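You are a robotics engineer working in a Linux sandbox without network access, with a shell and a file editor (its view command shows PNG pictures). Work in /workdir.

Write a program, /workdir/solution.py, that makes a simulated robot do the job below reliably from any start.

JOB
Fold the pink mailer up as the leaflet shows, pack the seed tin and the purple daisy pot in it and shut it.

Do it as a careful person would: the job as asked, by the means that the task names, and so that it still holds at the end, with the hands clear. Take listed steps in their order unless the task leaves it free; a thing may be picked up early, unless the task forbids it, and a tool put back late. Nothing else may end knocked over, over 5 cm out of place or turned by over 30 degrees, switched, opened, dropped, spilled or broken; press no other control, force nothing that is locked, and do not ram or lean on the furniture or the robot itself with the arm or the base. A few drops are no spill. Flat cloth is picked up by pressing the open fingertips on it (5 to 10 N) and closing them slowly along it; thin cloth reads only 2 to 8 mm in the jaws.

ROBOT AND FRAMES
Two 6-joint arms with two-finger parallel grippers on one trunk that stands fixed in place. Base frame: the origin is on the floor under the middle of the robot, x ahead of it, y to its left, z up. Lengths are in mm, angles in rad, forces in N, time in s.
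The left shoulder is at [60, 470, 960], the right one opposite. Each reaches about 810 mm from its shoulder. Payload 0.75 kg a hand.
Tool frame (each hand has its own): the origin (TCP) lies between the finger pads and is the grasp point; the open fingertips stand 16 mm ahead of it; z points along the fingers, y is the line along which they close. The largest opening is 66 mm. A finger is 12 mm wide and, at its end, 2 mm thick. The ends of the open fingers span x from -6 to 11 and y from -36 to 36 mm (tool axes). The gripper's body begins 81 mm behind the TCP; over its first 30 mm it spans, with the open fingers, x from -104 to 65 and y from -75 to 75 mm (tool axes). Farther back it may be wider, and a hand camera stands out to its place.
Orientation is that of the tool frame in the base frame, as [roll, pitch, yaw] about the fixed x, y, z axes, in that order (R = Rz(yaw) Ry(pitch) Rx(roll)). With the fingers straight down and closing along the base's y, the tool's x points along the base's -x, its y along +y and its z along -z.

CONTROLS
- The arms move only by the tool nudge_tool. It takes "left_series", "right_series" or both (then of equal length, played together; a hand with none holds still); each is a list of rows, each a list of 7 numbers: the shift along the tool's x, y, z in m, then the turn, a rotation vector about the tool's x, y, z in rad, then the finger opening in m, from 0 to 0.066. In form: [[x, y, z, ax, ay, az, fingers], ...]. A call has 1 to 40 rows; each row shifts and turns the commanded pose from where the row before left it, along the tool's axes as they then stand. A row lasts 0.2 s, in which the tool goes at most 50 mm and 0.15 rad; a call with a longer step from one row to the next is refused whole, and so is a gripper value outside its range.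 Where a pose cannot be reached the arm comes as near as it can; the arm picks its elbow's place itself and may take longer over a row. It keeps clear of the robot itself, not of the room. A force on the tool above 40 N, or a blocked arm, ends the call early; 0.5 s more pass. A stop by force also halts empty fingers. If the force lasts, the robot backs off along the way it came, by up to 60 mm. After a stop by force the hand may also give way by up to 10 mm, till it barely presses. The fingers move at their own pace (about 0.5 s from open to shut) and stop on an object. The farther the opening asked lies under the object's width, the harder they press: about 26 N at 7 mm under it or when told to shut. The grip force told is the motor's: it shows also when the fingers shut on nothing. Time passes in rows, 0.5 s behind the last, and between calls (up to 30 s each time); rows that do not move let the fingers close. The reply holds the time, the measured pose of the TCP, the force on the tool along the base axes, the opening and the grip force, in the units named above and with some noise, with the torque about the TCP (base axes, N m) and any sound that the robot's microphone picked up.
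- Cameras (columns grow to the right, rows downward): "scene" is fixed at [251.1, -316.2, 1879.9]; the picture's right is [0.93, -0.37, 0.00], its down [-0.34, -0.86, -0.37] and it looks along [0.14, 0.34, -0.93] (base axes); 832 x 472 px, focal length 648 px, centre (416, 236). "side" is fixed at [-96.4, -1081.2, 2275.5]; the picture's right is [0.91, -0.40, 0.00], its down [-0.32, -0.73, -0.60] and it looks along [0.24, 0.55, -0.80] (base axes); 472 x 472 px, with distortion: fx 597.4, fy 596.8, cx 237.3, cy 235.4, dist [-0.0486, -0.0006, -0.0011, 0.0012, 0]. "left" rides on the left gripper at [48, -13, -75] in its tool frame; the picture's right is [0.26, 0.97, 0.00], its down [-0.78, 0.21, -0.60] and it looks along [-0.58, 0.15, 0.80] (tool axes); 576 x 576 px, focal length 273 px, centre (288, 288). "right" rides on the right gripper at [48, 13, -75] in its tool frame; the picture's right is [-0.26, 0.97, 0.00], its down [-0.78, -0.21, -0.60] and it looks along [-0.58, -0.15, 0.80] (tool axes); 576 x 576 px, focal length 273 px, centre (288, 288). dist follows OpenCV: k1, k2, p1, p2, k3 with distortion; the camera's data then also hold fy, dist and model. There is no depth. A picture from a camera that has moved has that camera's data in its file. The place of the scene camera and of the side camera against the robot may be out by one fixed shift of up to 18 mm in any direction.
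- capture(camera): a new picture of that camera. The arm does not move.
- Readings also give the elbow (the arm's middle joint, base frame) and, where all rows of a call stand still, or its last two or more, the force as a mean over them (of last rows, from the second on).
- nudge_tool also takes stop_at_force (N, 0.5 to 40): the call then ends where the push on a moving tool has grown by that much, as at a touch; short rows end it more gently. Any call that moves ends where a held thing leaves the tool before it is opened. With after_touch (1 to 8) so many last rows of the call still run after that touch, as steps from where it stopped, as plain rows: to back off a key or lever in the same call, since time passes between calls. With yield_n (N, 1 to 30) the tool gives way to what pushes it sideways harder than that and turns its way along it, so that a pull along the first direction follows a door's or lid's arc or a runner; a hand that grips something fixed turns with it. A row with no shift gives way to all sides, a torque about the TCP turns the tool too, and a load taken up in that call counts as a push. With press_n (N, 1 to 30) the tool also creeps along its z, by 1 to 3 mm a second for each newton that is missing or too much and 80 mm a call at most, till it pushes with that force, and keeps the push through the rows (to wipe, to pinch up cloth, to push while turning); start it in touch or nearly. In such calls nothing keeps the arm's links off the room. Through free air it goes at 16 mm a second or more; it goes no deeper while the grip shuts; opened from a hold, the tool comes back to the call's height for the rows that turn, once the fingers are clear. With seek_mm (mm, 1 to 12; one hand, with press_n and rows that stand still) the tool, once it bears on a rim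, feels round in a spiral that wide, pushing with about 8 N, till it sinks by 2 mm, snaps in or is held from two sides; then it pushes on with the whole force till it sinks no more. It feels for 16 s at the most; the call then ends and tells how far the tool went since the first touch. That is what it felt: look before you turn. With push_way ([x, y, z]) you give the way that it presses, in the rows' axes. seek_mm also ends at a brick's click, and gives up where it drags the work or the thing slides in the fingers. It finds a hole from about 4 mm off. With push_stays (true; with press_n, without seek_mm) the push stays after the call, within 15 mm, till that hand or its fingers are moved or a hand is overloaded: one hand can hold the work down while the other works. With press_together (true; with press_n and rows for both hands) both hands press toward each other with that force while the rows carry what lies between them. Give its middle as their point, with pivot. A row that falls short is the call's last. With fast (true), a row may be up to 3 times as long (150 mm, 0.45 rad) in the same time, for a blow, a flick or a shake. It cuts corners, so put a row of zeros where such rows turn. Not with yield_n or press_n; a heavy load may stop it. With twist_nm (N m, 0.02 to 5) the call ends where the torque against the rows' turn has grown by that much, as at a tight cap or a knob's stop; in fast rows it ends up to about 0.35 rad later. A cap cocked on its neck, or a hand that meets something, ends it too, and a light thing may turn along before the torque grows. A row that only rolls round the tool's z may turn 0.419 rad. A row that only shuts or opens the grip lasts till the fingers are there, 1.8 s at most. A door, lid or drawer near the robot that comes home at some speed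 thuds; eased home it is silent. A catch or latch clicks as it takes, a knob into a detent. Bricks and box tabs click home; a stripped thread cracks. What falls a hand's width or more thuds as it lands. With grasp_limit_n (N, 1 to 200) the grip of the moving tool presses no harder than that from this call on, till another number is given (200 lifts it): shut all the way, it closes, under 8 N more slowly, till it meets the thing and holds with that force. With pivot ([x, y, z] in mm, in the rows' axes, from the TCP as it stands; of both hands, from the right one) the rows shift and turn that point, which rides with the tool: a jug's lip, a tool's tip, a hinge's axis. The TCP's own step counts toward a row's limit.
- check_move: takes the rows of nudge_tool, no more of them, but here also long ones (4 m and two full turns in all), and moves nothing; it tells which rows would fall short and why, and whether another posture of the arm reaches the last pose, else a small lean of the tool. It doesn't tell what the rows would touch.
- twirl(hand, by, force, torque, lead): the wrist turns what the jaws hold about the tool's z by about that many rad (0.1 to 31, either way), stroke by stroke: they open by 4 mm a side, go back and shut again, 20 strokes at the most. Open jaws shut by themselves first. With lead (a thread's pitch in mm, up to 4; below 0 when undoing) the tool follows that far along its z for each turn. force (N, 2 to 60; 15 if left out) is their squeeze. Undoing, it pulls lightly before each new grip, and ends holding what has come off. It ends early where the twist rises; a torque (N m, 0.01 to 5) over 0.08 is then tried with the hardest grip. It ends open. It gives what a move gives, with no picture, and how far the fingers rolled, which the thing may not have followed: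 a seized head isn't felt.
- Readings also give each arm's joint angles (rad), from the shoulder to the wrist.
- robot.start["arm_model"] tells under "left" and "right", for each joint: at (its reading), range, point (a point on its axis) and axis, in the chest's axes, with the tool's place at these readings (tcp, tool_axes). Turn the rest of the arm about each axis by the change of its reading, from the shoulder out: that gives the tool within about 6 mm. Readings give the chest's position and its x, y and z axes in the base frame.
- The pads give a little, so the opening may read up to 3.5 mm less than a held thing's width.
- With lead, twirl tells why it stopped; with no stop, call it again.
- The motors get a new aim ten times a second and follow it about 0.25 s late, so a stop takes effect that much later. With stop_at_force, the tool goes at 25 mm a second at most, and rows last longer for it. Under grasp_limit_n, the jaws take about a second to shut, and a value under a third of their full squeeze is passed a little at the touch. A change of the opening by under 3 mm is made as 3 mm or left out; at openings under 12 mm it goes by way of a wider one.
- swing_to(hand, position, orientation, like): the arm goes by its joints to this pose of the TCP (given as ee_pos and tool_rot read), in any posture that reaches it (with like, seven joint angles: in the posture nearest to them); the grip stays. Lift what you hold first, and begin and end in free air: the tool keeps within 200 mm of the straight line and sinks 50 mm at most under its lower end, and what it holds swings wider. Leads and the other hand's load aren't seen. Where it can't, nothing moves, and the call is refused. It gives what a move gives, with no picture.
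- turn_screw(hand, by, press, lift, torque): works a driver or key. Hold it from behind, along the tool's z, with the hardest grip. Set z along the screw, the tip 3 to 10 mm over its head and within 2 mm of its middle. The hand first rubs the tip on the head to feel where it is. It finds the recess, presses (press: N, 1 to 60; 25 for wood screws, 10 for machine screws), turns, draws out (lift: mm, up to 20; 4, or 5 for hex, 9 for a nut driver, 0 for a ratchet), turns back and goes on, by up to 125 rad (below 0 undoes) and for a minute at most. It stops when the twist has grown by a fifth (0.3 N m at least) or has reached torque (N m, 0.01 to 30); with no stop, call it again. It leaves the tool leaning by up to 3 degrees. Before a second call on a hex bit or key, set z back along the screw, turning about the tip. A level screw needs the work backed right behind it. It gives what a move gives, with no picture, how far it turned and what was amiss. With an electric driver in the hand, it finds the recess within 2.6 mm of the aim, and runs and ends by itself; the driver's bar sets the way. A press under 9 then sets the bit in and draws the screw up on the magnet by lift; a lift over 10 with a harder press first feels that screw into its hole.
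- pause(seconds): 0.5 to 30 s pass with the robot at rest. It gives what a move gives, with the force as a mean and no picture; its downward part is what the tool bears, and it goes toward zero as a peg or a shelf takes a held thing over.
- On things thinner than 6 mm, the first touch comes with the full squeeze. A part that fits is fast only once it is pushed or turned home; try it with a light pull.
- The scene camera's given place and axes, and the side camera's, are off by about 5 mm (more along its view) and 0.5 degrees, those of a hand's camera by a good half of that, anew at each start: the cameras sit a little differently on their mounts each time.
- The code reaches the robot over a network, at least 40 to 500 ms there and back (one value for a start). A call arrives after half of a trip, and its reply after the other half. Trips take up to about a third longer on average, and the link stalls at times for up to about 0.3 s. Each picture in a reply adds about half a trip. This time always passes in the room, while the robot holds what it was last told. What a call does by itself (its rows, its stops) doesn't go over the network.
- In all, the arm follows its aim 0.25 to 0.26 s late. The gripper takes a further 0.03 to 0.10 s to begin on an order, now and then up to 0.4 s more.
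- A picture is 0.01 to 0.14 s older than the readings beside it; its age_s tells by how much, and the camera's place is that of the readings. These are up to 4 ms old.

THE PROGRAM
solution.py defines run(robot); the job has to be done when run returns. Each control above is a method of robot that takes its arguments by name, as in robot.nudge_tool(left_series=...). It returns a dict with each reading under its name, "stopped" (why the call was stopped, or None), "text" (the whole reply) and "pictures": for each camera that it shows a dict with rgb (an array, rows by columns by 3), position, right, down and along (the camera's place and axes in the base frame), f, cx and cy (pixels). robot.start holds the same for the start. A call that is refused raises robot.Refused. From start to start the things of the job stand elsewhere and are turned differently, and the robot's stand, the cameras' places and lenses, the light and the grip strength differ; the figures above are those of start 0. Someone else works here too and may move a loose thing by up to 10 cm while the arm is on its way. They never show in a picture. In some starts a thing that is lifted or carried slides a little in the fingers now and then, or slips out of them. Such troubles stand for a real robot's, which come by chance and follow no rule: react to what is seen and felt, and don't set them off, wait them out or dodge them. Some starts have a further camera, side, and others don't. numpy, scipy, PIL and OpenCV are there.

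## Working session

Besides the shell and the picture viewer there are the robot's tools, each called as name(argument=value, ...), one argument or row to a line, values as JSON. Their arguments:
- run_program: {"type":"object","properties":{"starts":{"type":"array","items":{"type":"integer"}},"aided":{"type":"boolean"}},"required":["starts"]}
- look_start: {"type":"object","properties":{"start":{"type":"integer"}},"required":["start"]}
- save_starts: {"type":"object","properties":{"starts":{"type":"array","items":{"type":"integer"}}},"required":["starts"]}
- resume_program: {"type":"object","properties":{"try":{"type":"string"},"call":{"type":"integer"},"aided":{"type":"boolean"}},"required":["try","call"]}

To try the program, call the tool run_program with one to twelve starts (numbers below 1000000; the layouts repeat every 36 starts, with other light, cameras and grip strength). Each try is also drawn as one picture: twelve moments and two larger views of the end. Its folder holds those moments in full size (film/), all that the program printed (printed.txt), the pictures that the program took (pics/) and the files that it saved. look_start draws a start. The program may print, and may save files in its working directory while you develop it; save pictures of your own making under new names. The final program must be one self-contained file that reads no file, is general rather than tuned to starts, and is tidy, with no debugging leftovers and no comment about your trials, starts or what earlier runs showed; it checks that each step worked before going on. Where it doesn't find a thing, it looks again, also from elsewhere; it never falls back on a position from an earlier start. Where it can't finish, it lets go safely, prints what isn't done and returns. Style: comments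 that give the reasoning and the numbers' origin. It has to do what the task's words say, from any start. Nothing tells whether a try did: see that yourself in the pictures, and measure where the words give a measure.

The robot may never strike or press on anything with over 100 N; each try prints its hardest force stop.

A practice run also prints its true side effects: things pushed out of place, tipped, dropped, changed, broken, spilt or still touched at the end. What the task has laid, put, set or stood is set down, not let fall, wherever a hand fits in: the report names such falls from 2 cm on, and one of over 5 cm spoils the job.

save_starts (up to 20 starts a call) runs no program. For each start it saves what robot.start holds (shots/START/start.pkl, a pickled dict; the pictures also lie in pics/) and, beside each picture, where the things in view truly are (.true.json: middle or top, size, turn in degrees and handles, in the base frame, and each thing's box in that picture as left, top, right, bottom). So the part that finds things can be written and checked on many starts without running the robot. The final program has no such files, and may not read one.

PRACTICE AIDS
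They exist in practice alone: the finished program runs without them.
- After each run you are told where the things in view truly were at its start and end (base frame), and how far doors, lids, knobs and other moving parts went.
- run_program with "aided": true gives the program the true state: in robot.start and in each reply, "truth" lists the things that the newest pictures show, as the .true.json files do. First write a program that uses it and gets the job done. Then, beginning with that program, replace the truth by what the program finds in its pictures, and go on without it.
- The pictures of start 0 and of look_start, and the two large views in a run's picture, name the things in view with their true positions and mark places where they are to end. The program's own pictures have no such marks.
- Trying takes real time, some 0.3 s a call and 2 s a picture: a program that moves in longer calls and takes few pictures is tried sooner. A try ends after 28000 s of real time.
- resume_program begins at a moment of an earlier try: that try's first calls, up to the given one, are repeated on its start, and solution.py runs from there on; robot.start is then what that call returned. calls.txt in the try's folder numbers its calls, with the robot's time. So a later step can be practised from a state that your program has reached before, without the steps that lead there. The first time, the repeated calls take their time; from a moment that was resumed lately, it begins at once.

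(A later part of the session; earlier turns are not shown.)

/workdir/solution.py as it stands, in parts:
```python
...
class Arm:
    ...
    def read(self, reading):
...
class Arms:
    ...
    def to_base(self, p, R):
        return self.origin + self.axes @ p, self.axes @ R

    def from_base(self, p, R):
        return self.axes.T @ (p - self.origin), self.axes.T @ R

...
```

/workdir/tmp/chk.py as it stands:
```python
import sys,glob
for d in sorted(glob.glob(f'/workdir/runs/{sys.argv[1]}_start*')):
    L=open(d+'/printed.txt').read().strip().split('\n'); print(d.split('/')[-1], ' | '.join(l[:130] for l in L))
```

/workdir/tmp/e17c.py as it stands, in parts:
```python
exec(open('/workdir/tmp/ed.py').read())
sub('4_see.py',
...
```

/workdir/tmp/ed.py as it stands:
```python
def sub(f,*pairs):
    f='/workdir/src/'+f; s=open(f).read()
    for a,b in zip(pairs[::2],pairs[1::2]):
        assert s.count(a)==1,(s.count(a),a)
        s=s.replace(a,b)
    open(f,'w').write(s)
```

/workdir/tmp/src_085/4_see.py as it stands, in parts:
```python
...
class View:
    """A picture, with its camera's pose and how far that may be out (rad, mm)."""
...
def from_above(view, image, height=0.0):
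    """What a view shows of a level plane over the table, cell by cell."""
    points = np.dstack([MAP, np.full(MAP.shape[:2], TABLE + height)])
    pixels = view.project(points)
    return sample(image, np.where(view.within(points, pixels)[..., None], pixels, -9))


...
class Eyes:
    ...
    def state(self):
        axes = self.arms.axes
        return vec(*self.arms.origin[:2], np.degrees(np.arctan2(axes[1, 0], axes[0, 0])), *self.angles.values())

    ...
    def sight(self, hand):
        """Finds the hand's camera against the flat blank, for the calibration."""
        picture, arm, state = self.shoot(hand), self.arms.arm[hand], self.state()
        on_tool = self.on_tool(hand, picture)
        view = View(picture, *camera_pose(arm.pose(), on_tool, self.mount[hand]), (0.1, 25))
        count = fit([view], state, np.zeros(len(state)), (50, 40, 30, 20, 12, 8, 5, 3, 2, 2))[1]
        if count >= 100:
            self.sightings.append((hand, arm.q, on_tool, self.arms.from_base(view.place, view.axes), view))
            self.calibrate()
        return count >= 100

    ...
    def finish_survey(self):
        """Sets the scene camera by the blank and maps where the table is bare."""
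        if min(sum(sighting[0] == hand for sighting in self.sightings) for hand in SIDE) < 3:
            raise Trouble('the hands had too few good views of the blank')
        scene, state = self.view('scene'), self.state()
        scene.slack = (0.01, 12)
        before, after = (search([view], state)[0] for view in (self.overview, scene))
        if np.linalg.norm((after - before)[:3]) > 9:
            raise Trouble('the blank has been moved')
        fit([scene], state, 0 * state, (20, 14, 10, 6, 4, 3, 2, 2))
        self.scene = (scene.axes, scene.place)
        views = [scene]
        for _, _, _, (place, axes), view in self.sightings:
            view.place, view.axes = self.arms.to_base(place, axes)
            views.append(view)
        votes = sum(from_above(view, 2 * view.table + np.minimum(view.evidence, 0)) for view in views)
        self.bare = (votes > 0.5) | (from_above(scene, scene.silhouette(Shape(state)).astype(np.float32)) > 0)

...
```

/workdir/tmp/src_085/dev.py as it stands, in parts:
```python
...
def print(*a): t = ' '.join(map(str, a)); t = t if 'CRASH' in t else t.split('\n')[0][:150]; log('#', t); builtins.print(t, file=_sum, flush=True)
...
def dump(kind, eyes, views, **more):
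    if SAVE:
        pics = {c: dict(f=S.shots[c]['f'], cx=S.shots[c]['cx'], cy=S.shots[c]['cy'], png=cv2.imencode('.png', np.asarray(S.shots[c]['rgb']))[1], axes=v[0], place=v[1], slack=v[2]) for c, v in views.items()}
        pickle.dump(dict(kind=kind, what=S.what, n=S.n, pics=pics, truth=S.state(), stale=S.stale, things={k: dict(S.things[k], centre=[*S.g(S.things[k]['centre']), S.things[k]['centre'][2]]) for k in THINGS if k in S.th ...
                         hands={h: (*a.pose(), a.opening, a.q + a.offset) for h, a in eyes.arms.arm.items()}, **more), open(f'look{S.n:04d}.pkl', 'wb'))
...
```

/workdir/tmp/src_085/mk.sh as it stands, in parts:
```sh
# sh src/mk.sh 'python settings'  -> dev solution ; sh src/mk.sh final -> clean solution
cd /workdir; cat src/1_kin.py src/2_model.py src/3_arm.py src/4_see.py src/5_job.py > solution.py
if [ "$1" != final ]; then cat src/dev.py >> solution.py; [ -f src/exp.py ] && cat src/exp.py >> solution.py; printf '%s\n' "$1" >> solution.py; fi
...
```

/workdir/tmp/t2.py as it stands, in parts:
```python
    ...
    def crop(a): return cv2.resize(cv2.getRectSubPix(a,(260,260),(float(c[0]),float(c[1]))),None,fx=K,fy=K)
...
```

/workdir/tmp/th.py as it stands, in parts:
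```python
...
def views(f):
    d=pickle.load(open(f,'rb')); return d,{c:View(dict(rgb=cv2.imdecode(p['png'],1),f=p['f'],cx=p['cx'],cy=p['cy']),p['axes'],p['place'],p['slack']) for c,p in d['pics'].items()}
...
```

```bash
cd /workdir; (dmesg -T 2>&1 | grep -i -E 'oom|killed|permi' | tail -5); python3 tmp/chk.py 085; for s in 1097 1109 1078; do echo $s; wc -l runs/085_start$s/calls.txt; grep -n swing_to runs/085_start$s/calls.txt | tr '\n' ';'; echo; done; cat src/dev.py
```

```text
085_start1069 
085_start1078 trying again to pack the seed tin: the seed tin is not in the jaws | The mailer is folded, packed and shut.
085_start1082 The mailer is folded, packed and shut.
085_start1085 The mailer is folded, packed and shut.
085_start1088 The mailer is folded, packed and shut.
085_start1091 The mailer is folded, packed and shut.
085_start1094 The mailer is folded, packed and shut.
085_start1097 trying again to pack the seed tin: something holds up the right hand | The mailer is folded, packed and shut.
085_start1100 The mailer is folded, packed and shut.
085_start1103 The mailer is folded, packed and shut.
085_start1106 The mailer is folded, packed and shut.
085_start1109 trying again to pack the seed tin: something holds up the left hand | The mailer is folded, packed and shut.
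1097
672 runs/085_start1097/calls.txt
2:2 5.0 s swing_to;4:4 10.2 s swing_to;470:470 823.9 s swing_to;
1109
651 runs/085_start1109/calls.txt
2:2 5.4 s swing_to;4:4 10.8 s swing_to;319:319 593.6 s swing_to;442:442 825.6 s swing_to;443:443 826.5 s swing_to;455:455 854.0 s swing_to;
1078
649 runs/085_start1078/calls.txt
2:2 5.3 s swing_to;4:4 10.5 s swing_to;367:367 659.7 s swing_to;368:368 661.0 s swing_to;412:412 753.1 s swing_to;413:413 754.0 s swing_to;


# ================= development wrapper =================
import pickle, builtins, os, sys, time, traceback, copy
np.set_printoptions(precision=1, suppress=True, linewidth=220)
AIDED_LOOK = True; AIDED_THINGS = True; SAVE = True; RESUME = None; STOP_AFTER = None; CHUNK = 0; BOTH = False
_out = open('out.txt', 'w'); _sum = open('sum.txt', 'w')
def log(*a): builtins.print(*a, file=_out, flush=True)
def print(*a): t = ' '.join(map(str, a)); t = t if 'CRASH' in t else t.split('\n')[0][:150]; log('#', t); builtins.print(t, file=_sum, flush=True)
TN = {'front wall': 'front', 'back wall': 'back', 'lid': 'lid', 'tuck flap': 'tuck'}
for _s in SIDE:
    TN.update({_s + ' outer wall': _s + ' outer', _s + ' wall top': _s + ' top', _s + ' inner wall': _s + ' inner',
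               _s + ' front ear': _s + ' front ear', _s + ' back ear': _s + ' back ear', _s + ' lid wing': _s + ' wing'})
def short(k): return ''.join(w[0] for w in k.split()).upper() if ' ' in k else k
class Spy:
    def __init__(s, robot):
        s.robot = robot; s.start = robot.start; s.Refused = robot.Refused; s.n = 0; s.ang = dict.fromkeys(CREASES, 0.0); s.things = {}; s.trace = []; s.pose = None; s.stale = []; s.job = None; s.what = ''; s.note(robot.start)
    def note(s, r):
        T = r.get('truth')
        if not T: return
        P = {'front wall': (-54, 0), 'back wall': (54, 0), 'left outer wall': (0, 83.4), 'right outer wall': (0, -83.4)}; a = []; b = []; yaw = s.pose[2] if s.pose is not None else 0
        for t in T:
            k = t['name'].replace('pink mailer ', ''); s.things[k] = t
            if k in TN: s.ang[TN[k]] = t['now']
            if k == 'pink mailer': a.append((0, 0)); b.append(t['centre'][:2]); yaw = t['yaw'] + 90
            if k in P: a.append(P[k]); b.append(t['pivot'][:2])
        if a:
            a = np.array(a, float); b = np.array(b); da = a - a.mean(0); db = b - b.mean(0)
            ang = np.arctan2((da[:, 0] * db[:, 1] - da[:, 1] * db[:, 0]).sum(), (da * db).sum()) if len(a) > 2 else np.radians(yaw)
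            s.pose = vec(*(b.mean(0) - yawed(ang)[:2, :2] @ a.mean(0)), np.degrees(ang))
        seen = {TN[t['name'][12:]]: t for t in T if t['name'][12:] in TN}; s.stale = [k for k in s.ang if k not in seen]
        for wall, kids in (('back', ('lid', 'left back ear', 'right back ear')), ('front', ('left front ear', 'right front ear')), ('left outer', ('left top',)), ('right outer', ('right top',))):
            for k in kids:
                if wall in s.stale and k in seen and s.pose is not None:
                    Rb = yawed(np.radians(s.pose[2])); X = Rb.T @ (vec(*seen[k]['pivot']) - vec(*s.pose[:2], 741.4))
                    out = np.cross(vec(0, 0, 1), vec(*PANELS[wall][2], 0)); a = np.degrees(np.arctan2(X[2], (X - vec(*PANELS[wall][1], 0)) @ out))
                    if 'ear' in k:
                        ax = Rb.T @ vec(*seen[k]['axis']); ax = ax * np.sign(ax[2] if abs(ax[2]) > .1 else (ax @ out) * (X - vec(*PANELS[wall][1], 0)) @ out); a = np.degrees(np.arctan2(ax[2], ax @ out))
                    s.ang[wall] = a; s.stale.remove(wall)
    gauge = (np.eye(2), np.zeros(2), 0.)
    def g(s, p): return s.gauge[0] @ vec(*p[:2]) + s.gauge[1]
    def state(s): return None if s.pose is None else vec(*s.g(s.pose), s.pose[2] + s.gauge[2], *s.ang.values())
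    def __getattr__(s, name):
        def f(**k):
            r = getattr(s.robot, name)(**k); s.n += 1; s.note(r)
            for l in r.get('text', '').split('\n'):
                if any(w in l for w in ('short', 'sound', 'heard', 'left the tool', 'stopped')): print('   >>', s.n, l[:160])
                elif re.sub(r'[-\d.]+', '', l)[:60] not in SEEN: SEEN.add(re.sub(r'[-\d.]+', '', l)[:60]); s.n > 3 and 'tru' not in l[:12] and log('   TEXT', s.n, l[:200])
            return r
        return f
    def show(s, tag, hands):
        A = s.job.arms; o = f'{s.n} {tag}'
        for h in [h for h in SIDE if h in hands or (BOTH and s.job.holding[h])]:
            a = A.arm[h]; o += f" |{h[0]} {np.round(A.tip(h)).astype(int)} e{np.round(A.miss(h)).astype(int)} F{np.round(A.axes.T @ a.force).astype(int)}" + (f' w{a.opening:.1f}' if .5 < a.opening < 65 else '')
        box = None
        if s.pose is not None:
            box = (vec(*s.g(s.pose), 741.4), s.pose[2] + s.gauge[2], s.things.get('pink mailer', {}).get('tilt', 0)); d = A.axes.T @ (box[0] - A.origin); y = box[1] - s.job.eyes.state()[2]
            if max(abs(d[:2]).max(), abs(y) * 1.5, box[2]) > 1.5: o += f' box({d[0]:.0f},{d[1]:.0f},{y:.0f},t{box[2]})'
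        ang = s.ang if s.pose is not None else s.job.angles
        if not hasattr(s.job, 'shown'): s.job.shown = dict.fromkeys(CREASES, 0)
        ch = {k: round(v) for k, v in ang.items() if abs(v - s.job.shown[k]) >= 1.5}; s.job.shown.update(ch)
        log(re.sub(r'\[ +', '[', re.sub(' +', ' ', o)), *[f'{short(k)}={v}' for k, v in ch.items()])
        s.trace.append(dict(n=s.n, tag=tag, ang=dict(ang), box=box, frame=(A.axes, A.origin), hands={h: (*A.pose(h), A.arm[h].opening) for h in SIDE}, q={h: A.arm[h].aim for h in SIDE}))
S = None; SEEN = set()
_play = Arms.play
def play(self, tracks, free=False, rest=0, **k):
    f = sys._getframe(1); names = []
    while f and f.f_code.co_name != 'until': names.append(f.f_code.co_name); f = f.f_back
    tag = '.'.join([n for n in names if n not in ('move', '<lambda>', 'play')][:2][::-1])
    n = len(next(iter(tracks.values())))
    try:
        if CHUNK and not free and n > CHUNK:
            for i in range(0, n, CHUNK):
                r = _play(self, {h: t[i:i + CHUNK] for h, t in tracks.items()}, free, rest * (i + CHUNK >= n), **k)
                if i + CHUNK < n: S.show(tag + '~', tracks)
            return r
        return _play(self, tracks, free, rest, **k)
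    finally:
        for h in tracks:
            if abs(tracks[h][-1][0] - self.arm[h].offset - self.arm[h].q).max() > .15: print('   BRANCH', S.n, tag, tracks[h][-1][0] - self.arm[h].offset, self.arm[h].q)
        if not (tag.endswith('settle') or tag.startswith('stand_by')): S.show(tag, tracks)
Arms.play = play
_shoot = Eyes.shoot
def shoot(self, camera):
    p = _shoot(self, camera); S.shots[camera] = p; return p
Eyes.shoot = shoot
def dump(kind, eyes, views, **more):
    if SAVE:
        pics = {c: dict(f=S.shots[c]['f'], cx=S.shots[c]['cx'], cy=S.shots[c]['cy'], png=cv2.imencode('.png', np.asarray(S.shots[c]['rgb']))[1], axes=v[0], place=v[1], slack=v[2]) for c, v in views.items()}
        pickle.dump(dict(kind=kind, what=S.what, n=S.n, pics=pics, truth=S.state(), stale=S.stale, things={k: dict(S.things[k], centre=[*S.g(S.things[k]['centre']), S.things[k]['centre'][2]]) for k in THINGS if k in S.things}, gauge=S.gauge,
                         hands={h: (*a.pose(), a.opening, a.q + a.offset) for h, a in eyes.arms.arm.items()}, **more), open(f'look{S.n:04d}.pkl', 'wb'))
_sight = Eyes.sight
def sight(self, hand):
    ok = _sight(self, hand); S.views = {}
    if ok: v = self.sightings[-1][4]; dump('sight', self, {hand: (v.axes, v.place, v.slack)}, after=self.state(), sighting=self.sightings[-1][:4])
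    log(S.n, 'SIGHT', hand, ok, self.state()[:3], np.degrees(self.arms.arm[hand].offset)); return ok
Eyes.sight = sight
_view = Eyes.view
def view(self, camera):
    v = _view(self, camera); S.views[camera] = (v.axes, v.place, v.slack); return v
Eyes.view = view
_look = getattr(Eyes, 'look', None)
def look(self, hands, unsure, moved):
    before = self.state(); S.views = {}; t0 = time.process_time(); ok = False
    try:
        if AIDED_LOOK:
            for c in ['scene', *SIDE]: self.view(c)
            t = S.state()
            if t is not None: self.believe(t)
            ok = True
        else: ok = _look(self, hands, unsure, moved)
    finally:
        dump('look', self, S.views, before=before, after=self.state(), free=hands, unsure=unsure, moved=moved)
        t, e = S.state(), self.state()
        o = f'{S.n} LOOK {e[:3]} ' + ' '.join(f'{short(k)}={self.angles[k]:.0f}' for k in (unsure if len(unsure) < 8 else CREASES))
        if t is not None and not AIDED_LOOK:
            o += f' | err {(e - t)[:3]} ' + ' '.join(f'{short(k)}{d:+.0f}' + '?' * (k in S.stale) for k, d in zip(CREASES, (e - t)[3:]) if abs(d) > 2.5) + f' {time.process_time() - t0:.1f}s'
        log(o, '' if ok else 'FAILED')
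        if not ok or (t is not None and 'survey' in S.job.done and (abs(e - t) > np.r_[4, 4, 2, [99 if k in S.stale else 15 for k in CREASES]]).any()): print('   L', re.sub(r'LOOK.*\|', '', o), '' if ok else 'FAILED')
    return ok
Eyes.look = look
_thing = getattr(Eyes, 'find_thing', None)
def find_thing(self, name, views=None):
    if views is not None:
        p = _thing(self, name, views) if not AIDED_THINGS else None
        if p is not None and np.linalg.norm(p - S.job.things[name]) > 12: print('   MOVED', S.n, name, S.job.things[name], p, *([S.g(S.things[name]['centre'])] if name in S.things else []))
        return p
    S.views = {}; p = None
    try:
        if AIDED_THINGS:
            for c in ['scene', RIGHT]: self.view(c)
            p = S.g(S.things[name]['centre']) if S.pose is not None or name not in S.job.things else S.job.things[name]
        else: p = _thing(self, name)
    finally:
        dump('thing', self, S.views, name=name, after=self.state()); log(S.n, 'THING', name, p, *(['err', p - S.g(S.things[name]['centre'])] if name in S.things and p is not None else []))
    return p
Eyes.find_thing = find_thing
def run(robot):
    global S
    S = Spy(robot); S.shots = {}; S.views = {}; job = S.job = Job(S); skip = None
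    if RESUME:
        d = pickle.load(open('/workdir/runs/' + RESUME + '.pkl', 'rb')); S.n = d['n']; skip = d['what']
        for h in SIDE: job.arms.arm[h].__dict__.update(d['arm'][h])
        job.arms.reframe(*d['frame']); job.angles.update(d['eyes'].pop('angles')); job.eyes.__dict__.update(d['eyes']); job.holding.update(d['holding']); job.things = type('D', (dict,), {'__missing__': lambda s, k: vec(0, 0)})(d['things']); job.done.update(d['done'])
        S.ang.update({k: d['ang'][k] for k in S.stale}); S.things = {**d['sthings'], **S.things}; S.gauge = d['gauge']
    try:
        for i, part in enumerate(job.plan()):
            if skip:
                if part[0] == skip: skip = None
                continue
            S.what = part[0]; log('--', part[0]); t0 = time.process_time(); job.until(*part)
            t = S.state() if S.state() is not None else job.eyes.state()
            print(f'c{S.n}', part[0], *([np.round(t[:3]).astype(int)] + [f'{short(k)}={a:.0f}' for k, a in zip(CREASES, t[3:]) if abs(a - getattr(job, 'told', {}).get(k, 0)) > 3])); job.told = dict(zip(CREASES, t[3:]))
            if part[0] == 'find the mailer' and S.pose is not None:
                print('   cal', *[np.degrees(a.offset) for a in job.arms.arm.values()], len(job.eyes.sightings), 'err', (job.eyes.state() - t)[:3])
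                if S.pose is not None: e = job.eyes.state(); Q = yawed(np.radians(e[2] - S.pose[2]))[:2, :2]; S.gauge = (Q, e[:2] - Q @ S.pose[:2], e[2] - S.pose[2])
                if SAVE: pickle.dump(dict(bare=job.eyes.bare), open('map.pkl', 'wb'))
            pickle.dump(dict(n=S.n, what=part[0], arm={h: a.__dict__ for h, a in job.arms.arm.items()}, frame=(job.arms.origin, job.arms.axes), holding=job.holding, things=dict(job.things), done=job.done, ang=S.ang, sthings=S.things, gauge=S.gauge,
                             eyes={k: v for k, v in job.eyes.__dict__.items() if k not in ('robot', 'arms', 'views', 'overview', 'sightings')}), open(f'c{S.n}.pkl', 'wb'))
            if part[0] == STOP_AFTER: break
        else: print('ALL DONE')
    except Unfinished as what:
        print('NOT DONE', what)
    except Exception:
        print('CRASH', traceback.format_exc()[-900:])
    pickle.dump(S.trace, open('trace.pkl', 'wb'))
```

```bash
cd /workdir; sed -n 455,480p runs/085_start1097/calls.txt | tr '\n' ';'; echo; sed -n 425,462p runs/085_start1109/calls.txt | tr '\n' ';'; echo; cat > tmp/around.py <<'E'
import sys,glob,os
from PIL import Image,ImageDraw
d,lo,hi=sys.argv[1],int(sys.argv[2]),int(sys.argv[3])
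calls=[l.split() for l in open(d+'/calls.txt')]; caps=[int(c[0]) for c in calls if c[-1]=='capture']
pics=sorted([p for p in glob.glob(d+'/pics/*.png') if not os.path.basename(p).startswith('000')],key=lambda p:int(os.path.basename(p).split('_')[0]))
print(len(caps),len(pics))
sel=[(c,p) for c,p in zip(caps,pics) if lo<=c<=hi]
W=Image.new('RGB',(1600,400*((len(sel)+3)//4)))
for i,(c,p) in enumerate(sel):
    im=Image.open(p).convert('RGB')
    if 'scene' in p: im=im.crop((300,60,712,472))
    im=im.resize((400,400)); ImageDraw.Draw(im).text((4,4),f'{c} {os.path.basename(p)}',fill='yellow'); W.paste(im,(400*(i%4),400*(i//4)))
W.save(sys.argv[4])
E
python3 tmp/around.py runs/085_start1097 450 482 tmp/a1.png; python3 tmp/around.py runs/085_start1109 425 462 tmp/a2.png
```

```text
455 807.5 s nudge_tool;456 808.5 s nudge_tool;457 809.6 s nudge_tool;458 812.6 s nudge_tool;459 813.5 s nudge_tool;460 814.3 s nudge_tool;461 814.4 s capture;462 814.5 s capture;463 817.0 s nudge_tool;464 818.0 s nudge_tool;465 819.9 s nudge_tool;466 820.7 s nudge_tool;467 821.5 s nudge_tool;468 822.2 s nudge_tool;469 823.1 s nudge_tool;470 823.9 s swing_to;471 828.8 s nudge_tool;472 829.6 s nudge_tool;473 830.4 s nudge_tool;474 831.2 s nudge_tool;475 832.0 s nudge_tool;476 833.4 s nudge_tool;477 835.8 s nudge_tool;478 837.5 s nudge_tool;479 844.0 s nudge_tool;480 844.0 s capture;
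425 791.9 s nudge_tool;426 793.3 s nudge_tool;427 793.5 s capture;428 793.8 s capture;429 802.6 s nudge_tool;430 803.5 s nudge_tool;431 804.4 s nudge_tool;432 805.2 s nudge_tool;433 806.1 s nudge_tool;434 807.6 s nudge_tool;435 809.5 s nudge_tool;436 811.4 s nudge_tool;437 811.5 s capture;438 813.8 s nudge_tool;439 818.9 s nudge_tool;440 821.4 s nudge_tool;441 824.6 s nudge_tool;442 825.6 s swing_to;443 826.5 s swing_to;444 827.4 s nudge_tool;445 829.0 s nudge_tool;446 831.5 s nudge_tool;447 833.0 s nudge_tool;448 834.7 s nudge_tool;449 836.3 s nudge_tool;450 842.0 s nudge_tool;451 842.2 s capture;452 842.5 s capture;453 845.7 s nudge_tool;454 853.1 s nudge_tool;455 854.0 s swing_to;456 854.2 s capture;457 854.5 s capture;458 854.8 s capture;459 856.5 s capture;460 856.8 s capture;461 859.7 s nudge_tool;462 859.9 s capture;
165 165
158 158
```

View /workdir/tmp/a1.png

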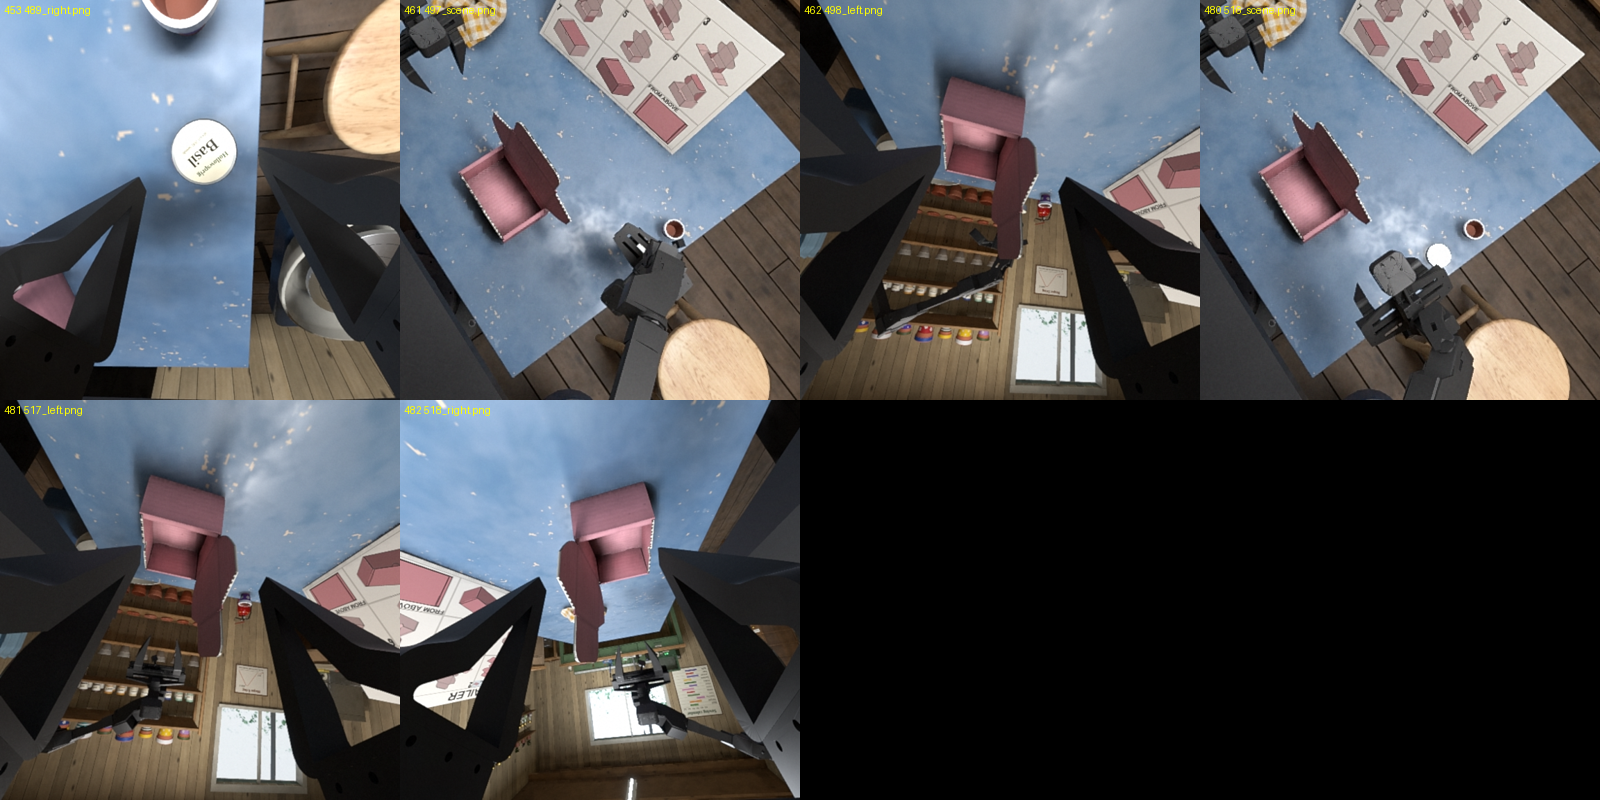

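View /workdir/tmp/a2.png

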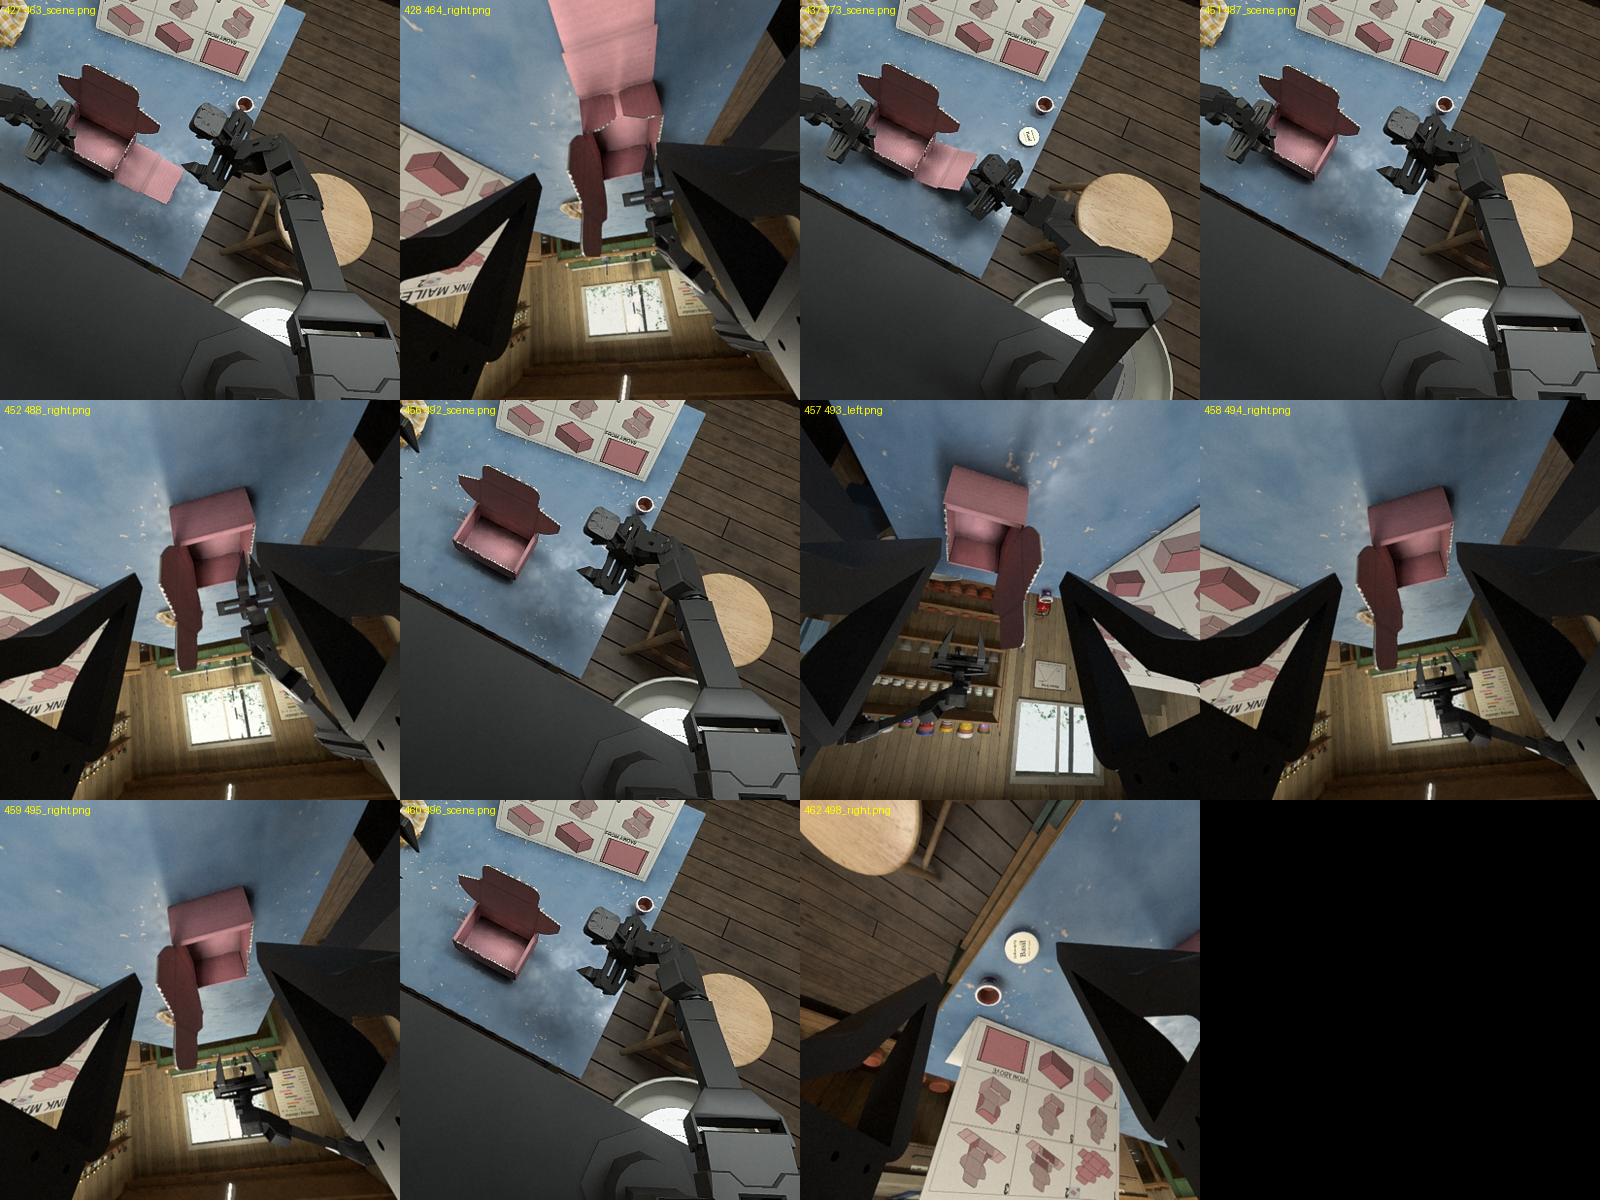

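```bash
cd /workdir; cp -r src tmp/src_086; cat > tmp/e.py <<'E'
exec(open('/workdir/tmp/ed.py').read())
sub('4_see.py', "self.arms.from_base(view.place, view.axes), view))", "self.arms.from_base(view.place, view.axes), picture))",
"""        views = [scene]
        for _, _, _, (place, axes), view in self.sightings:
            view.place, view.axes = self.arms.to_base(place, axes)
            views.append(view)
        votes = sum(from_above(view, 2 * view.table + np.minimum(view.evidence, 0)) for view in views)
""", """
        def vote(view):
            return from_above(view, 2 * view.table + np.minimum(view.evidence, 0))

        votes = vote(scene)
        for _, _, _, pose, picture in self.sightings:       # one at a time, as a view takes ten times its picture's memory
            votes += vote(View(picture, *self.arms.to_base(*pose)[::-1], (0, 0)))
""")
sub('dev.py', "if ok: v = self.sightings[-1][4]; dump('sight', self, {hand: (v.axes, v.place, v.slack)}, after=self.state(), sighting=self.sightings[-1][:4])",
 "if ok: dump('sight', self, {hand: (*self.arms.to_base(*self.sightings[-1][3])[::-1], (0.1, 25))}, after=self.state(), sighting=self.sightings[-1][:4])",
 "        else: print('ALL DONE')", "        else: print('ALL DONE', __import__('resource').getrusage(0).ru_maxrss // 1024, 'MB')")
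E
python3 tmp/e.py; cat tmp/ed.py; cat src/mk.sh; cat rep.sh; sh src/mk.sh 'AIDED_LOOK=False; AIDED_THINGS=False; BOTH=True'; grep -n "def finish_survey" -A26 solution.py; ls runs | tail -3; df -h /workdir | tail -1
```

```text
def sub(f,*pairs):
    f='/workdir/src/'+f; s=open(f).read()
    for a,b in zip(pairs[::2],pairs[1::2]):
        assert s.count(a)==1,(s.count(a),a)
        s=s.replace(a,b)
    open(f,'w').write(s)
# sh src/mk.sh 'python settings'  -> dev solution ; sh src/mk.sh final -> clean solution
cd /workdir; cat src/1_kin.py src/2_model.py src/3_arm.py src/4_see.py src/5_job.py > solution.py
if [ "$1" != final ]; then cat src/dev.py >> solution.py; [ -f src/exp.py ] && cat src/exp.py >> solution.py; printf '%s\n' "$1" >> solution.py; fi
python3 -m py_compile solution.py
for d in runs/$1_start*; do echo "== ${d#runs/} $(tail -1 $d/sum.txt | cut -c1-60) $(grep -c . $d/calls.txt)"; grep -v '^c[0-9]' $d/sum.txt | grep -v 'sound\|heard\|ALL DONE\|   cal \|left the tool' | cut -c1-${2:-150} | head -${3:-8}; done
1104:    def finish_survey(self):
1105-        """Sets the scene camera by the blank and maps where the table is bare."""
1106-        if min(sum(sighting[0] == hand for sighting in self.sightings) for hand in SIDE) < 3:
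1107-            raise Trouble('the hands had too few good views of the blank')
1108-        scene, state = self.view('scene'), self.state()
1109-        scene.slack = (0.01, 12)
1110-        before, after = (search([view], state)[0] for view in (self.overview, scene))
1111-        if np.linalg.norm((after - before)[:3]) > 9:
1112-            raise Trouble('the blank has been moved')
1113-        fit([scene], state, 0 * state, (20, 14, 10, 6, 4, 3, 2, 2))
1114-        self.scene = (scene.axes, scene.place)
1115-
1116-        def vote(view):
1117-            return from_above(view, 2 * view.table + np.minimum(view.evidence, 0))
1118-
1119-        votes = vote(scene)
1120-        for _, _, _, pose, picture in self.sightings:       # one at a time, as a view takes ten times its picture's memory
1121-            votes += vote(View(picture, *self.arms.to_base(*pose)[::-1], (0, 0)))
1122-        self.bare = (votes > 0.5) | (from_above(scene, scene.silhouette(Shape(state)).astype(np.float32)) > 0)
1123-
1124-    def room(self, things):
1125-        """For each cell, how far it is to the table's edge or to anything but the mailer and these things."""
1126-        for place in things:
1127-            self.bare |= np.linalg.norm(MAP - place, axis=2) < 32
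1128-        solid = cv2.morphologyEx(self.bare.astype(np.uint8), cv2.MORPH_OPEN, np.ones((3, 3)))
1129-        return CELL * cv2.distanceTransform(cv2.morphologyEx(solid, cv2.MORPH_CLOSE, np.ones((5, 5))), cv2.DIST_L2, 5)
1130-
085_start1103
085_start1106
085_start1109
/dev/vda        252G   16G   66G  19% /
```

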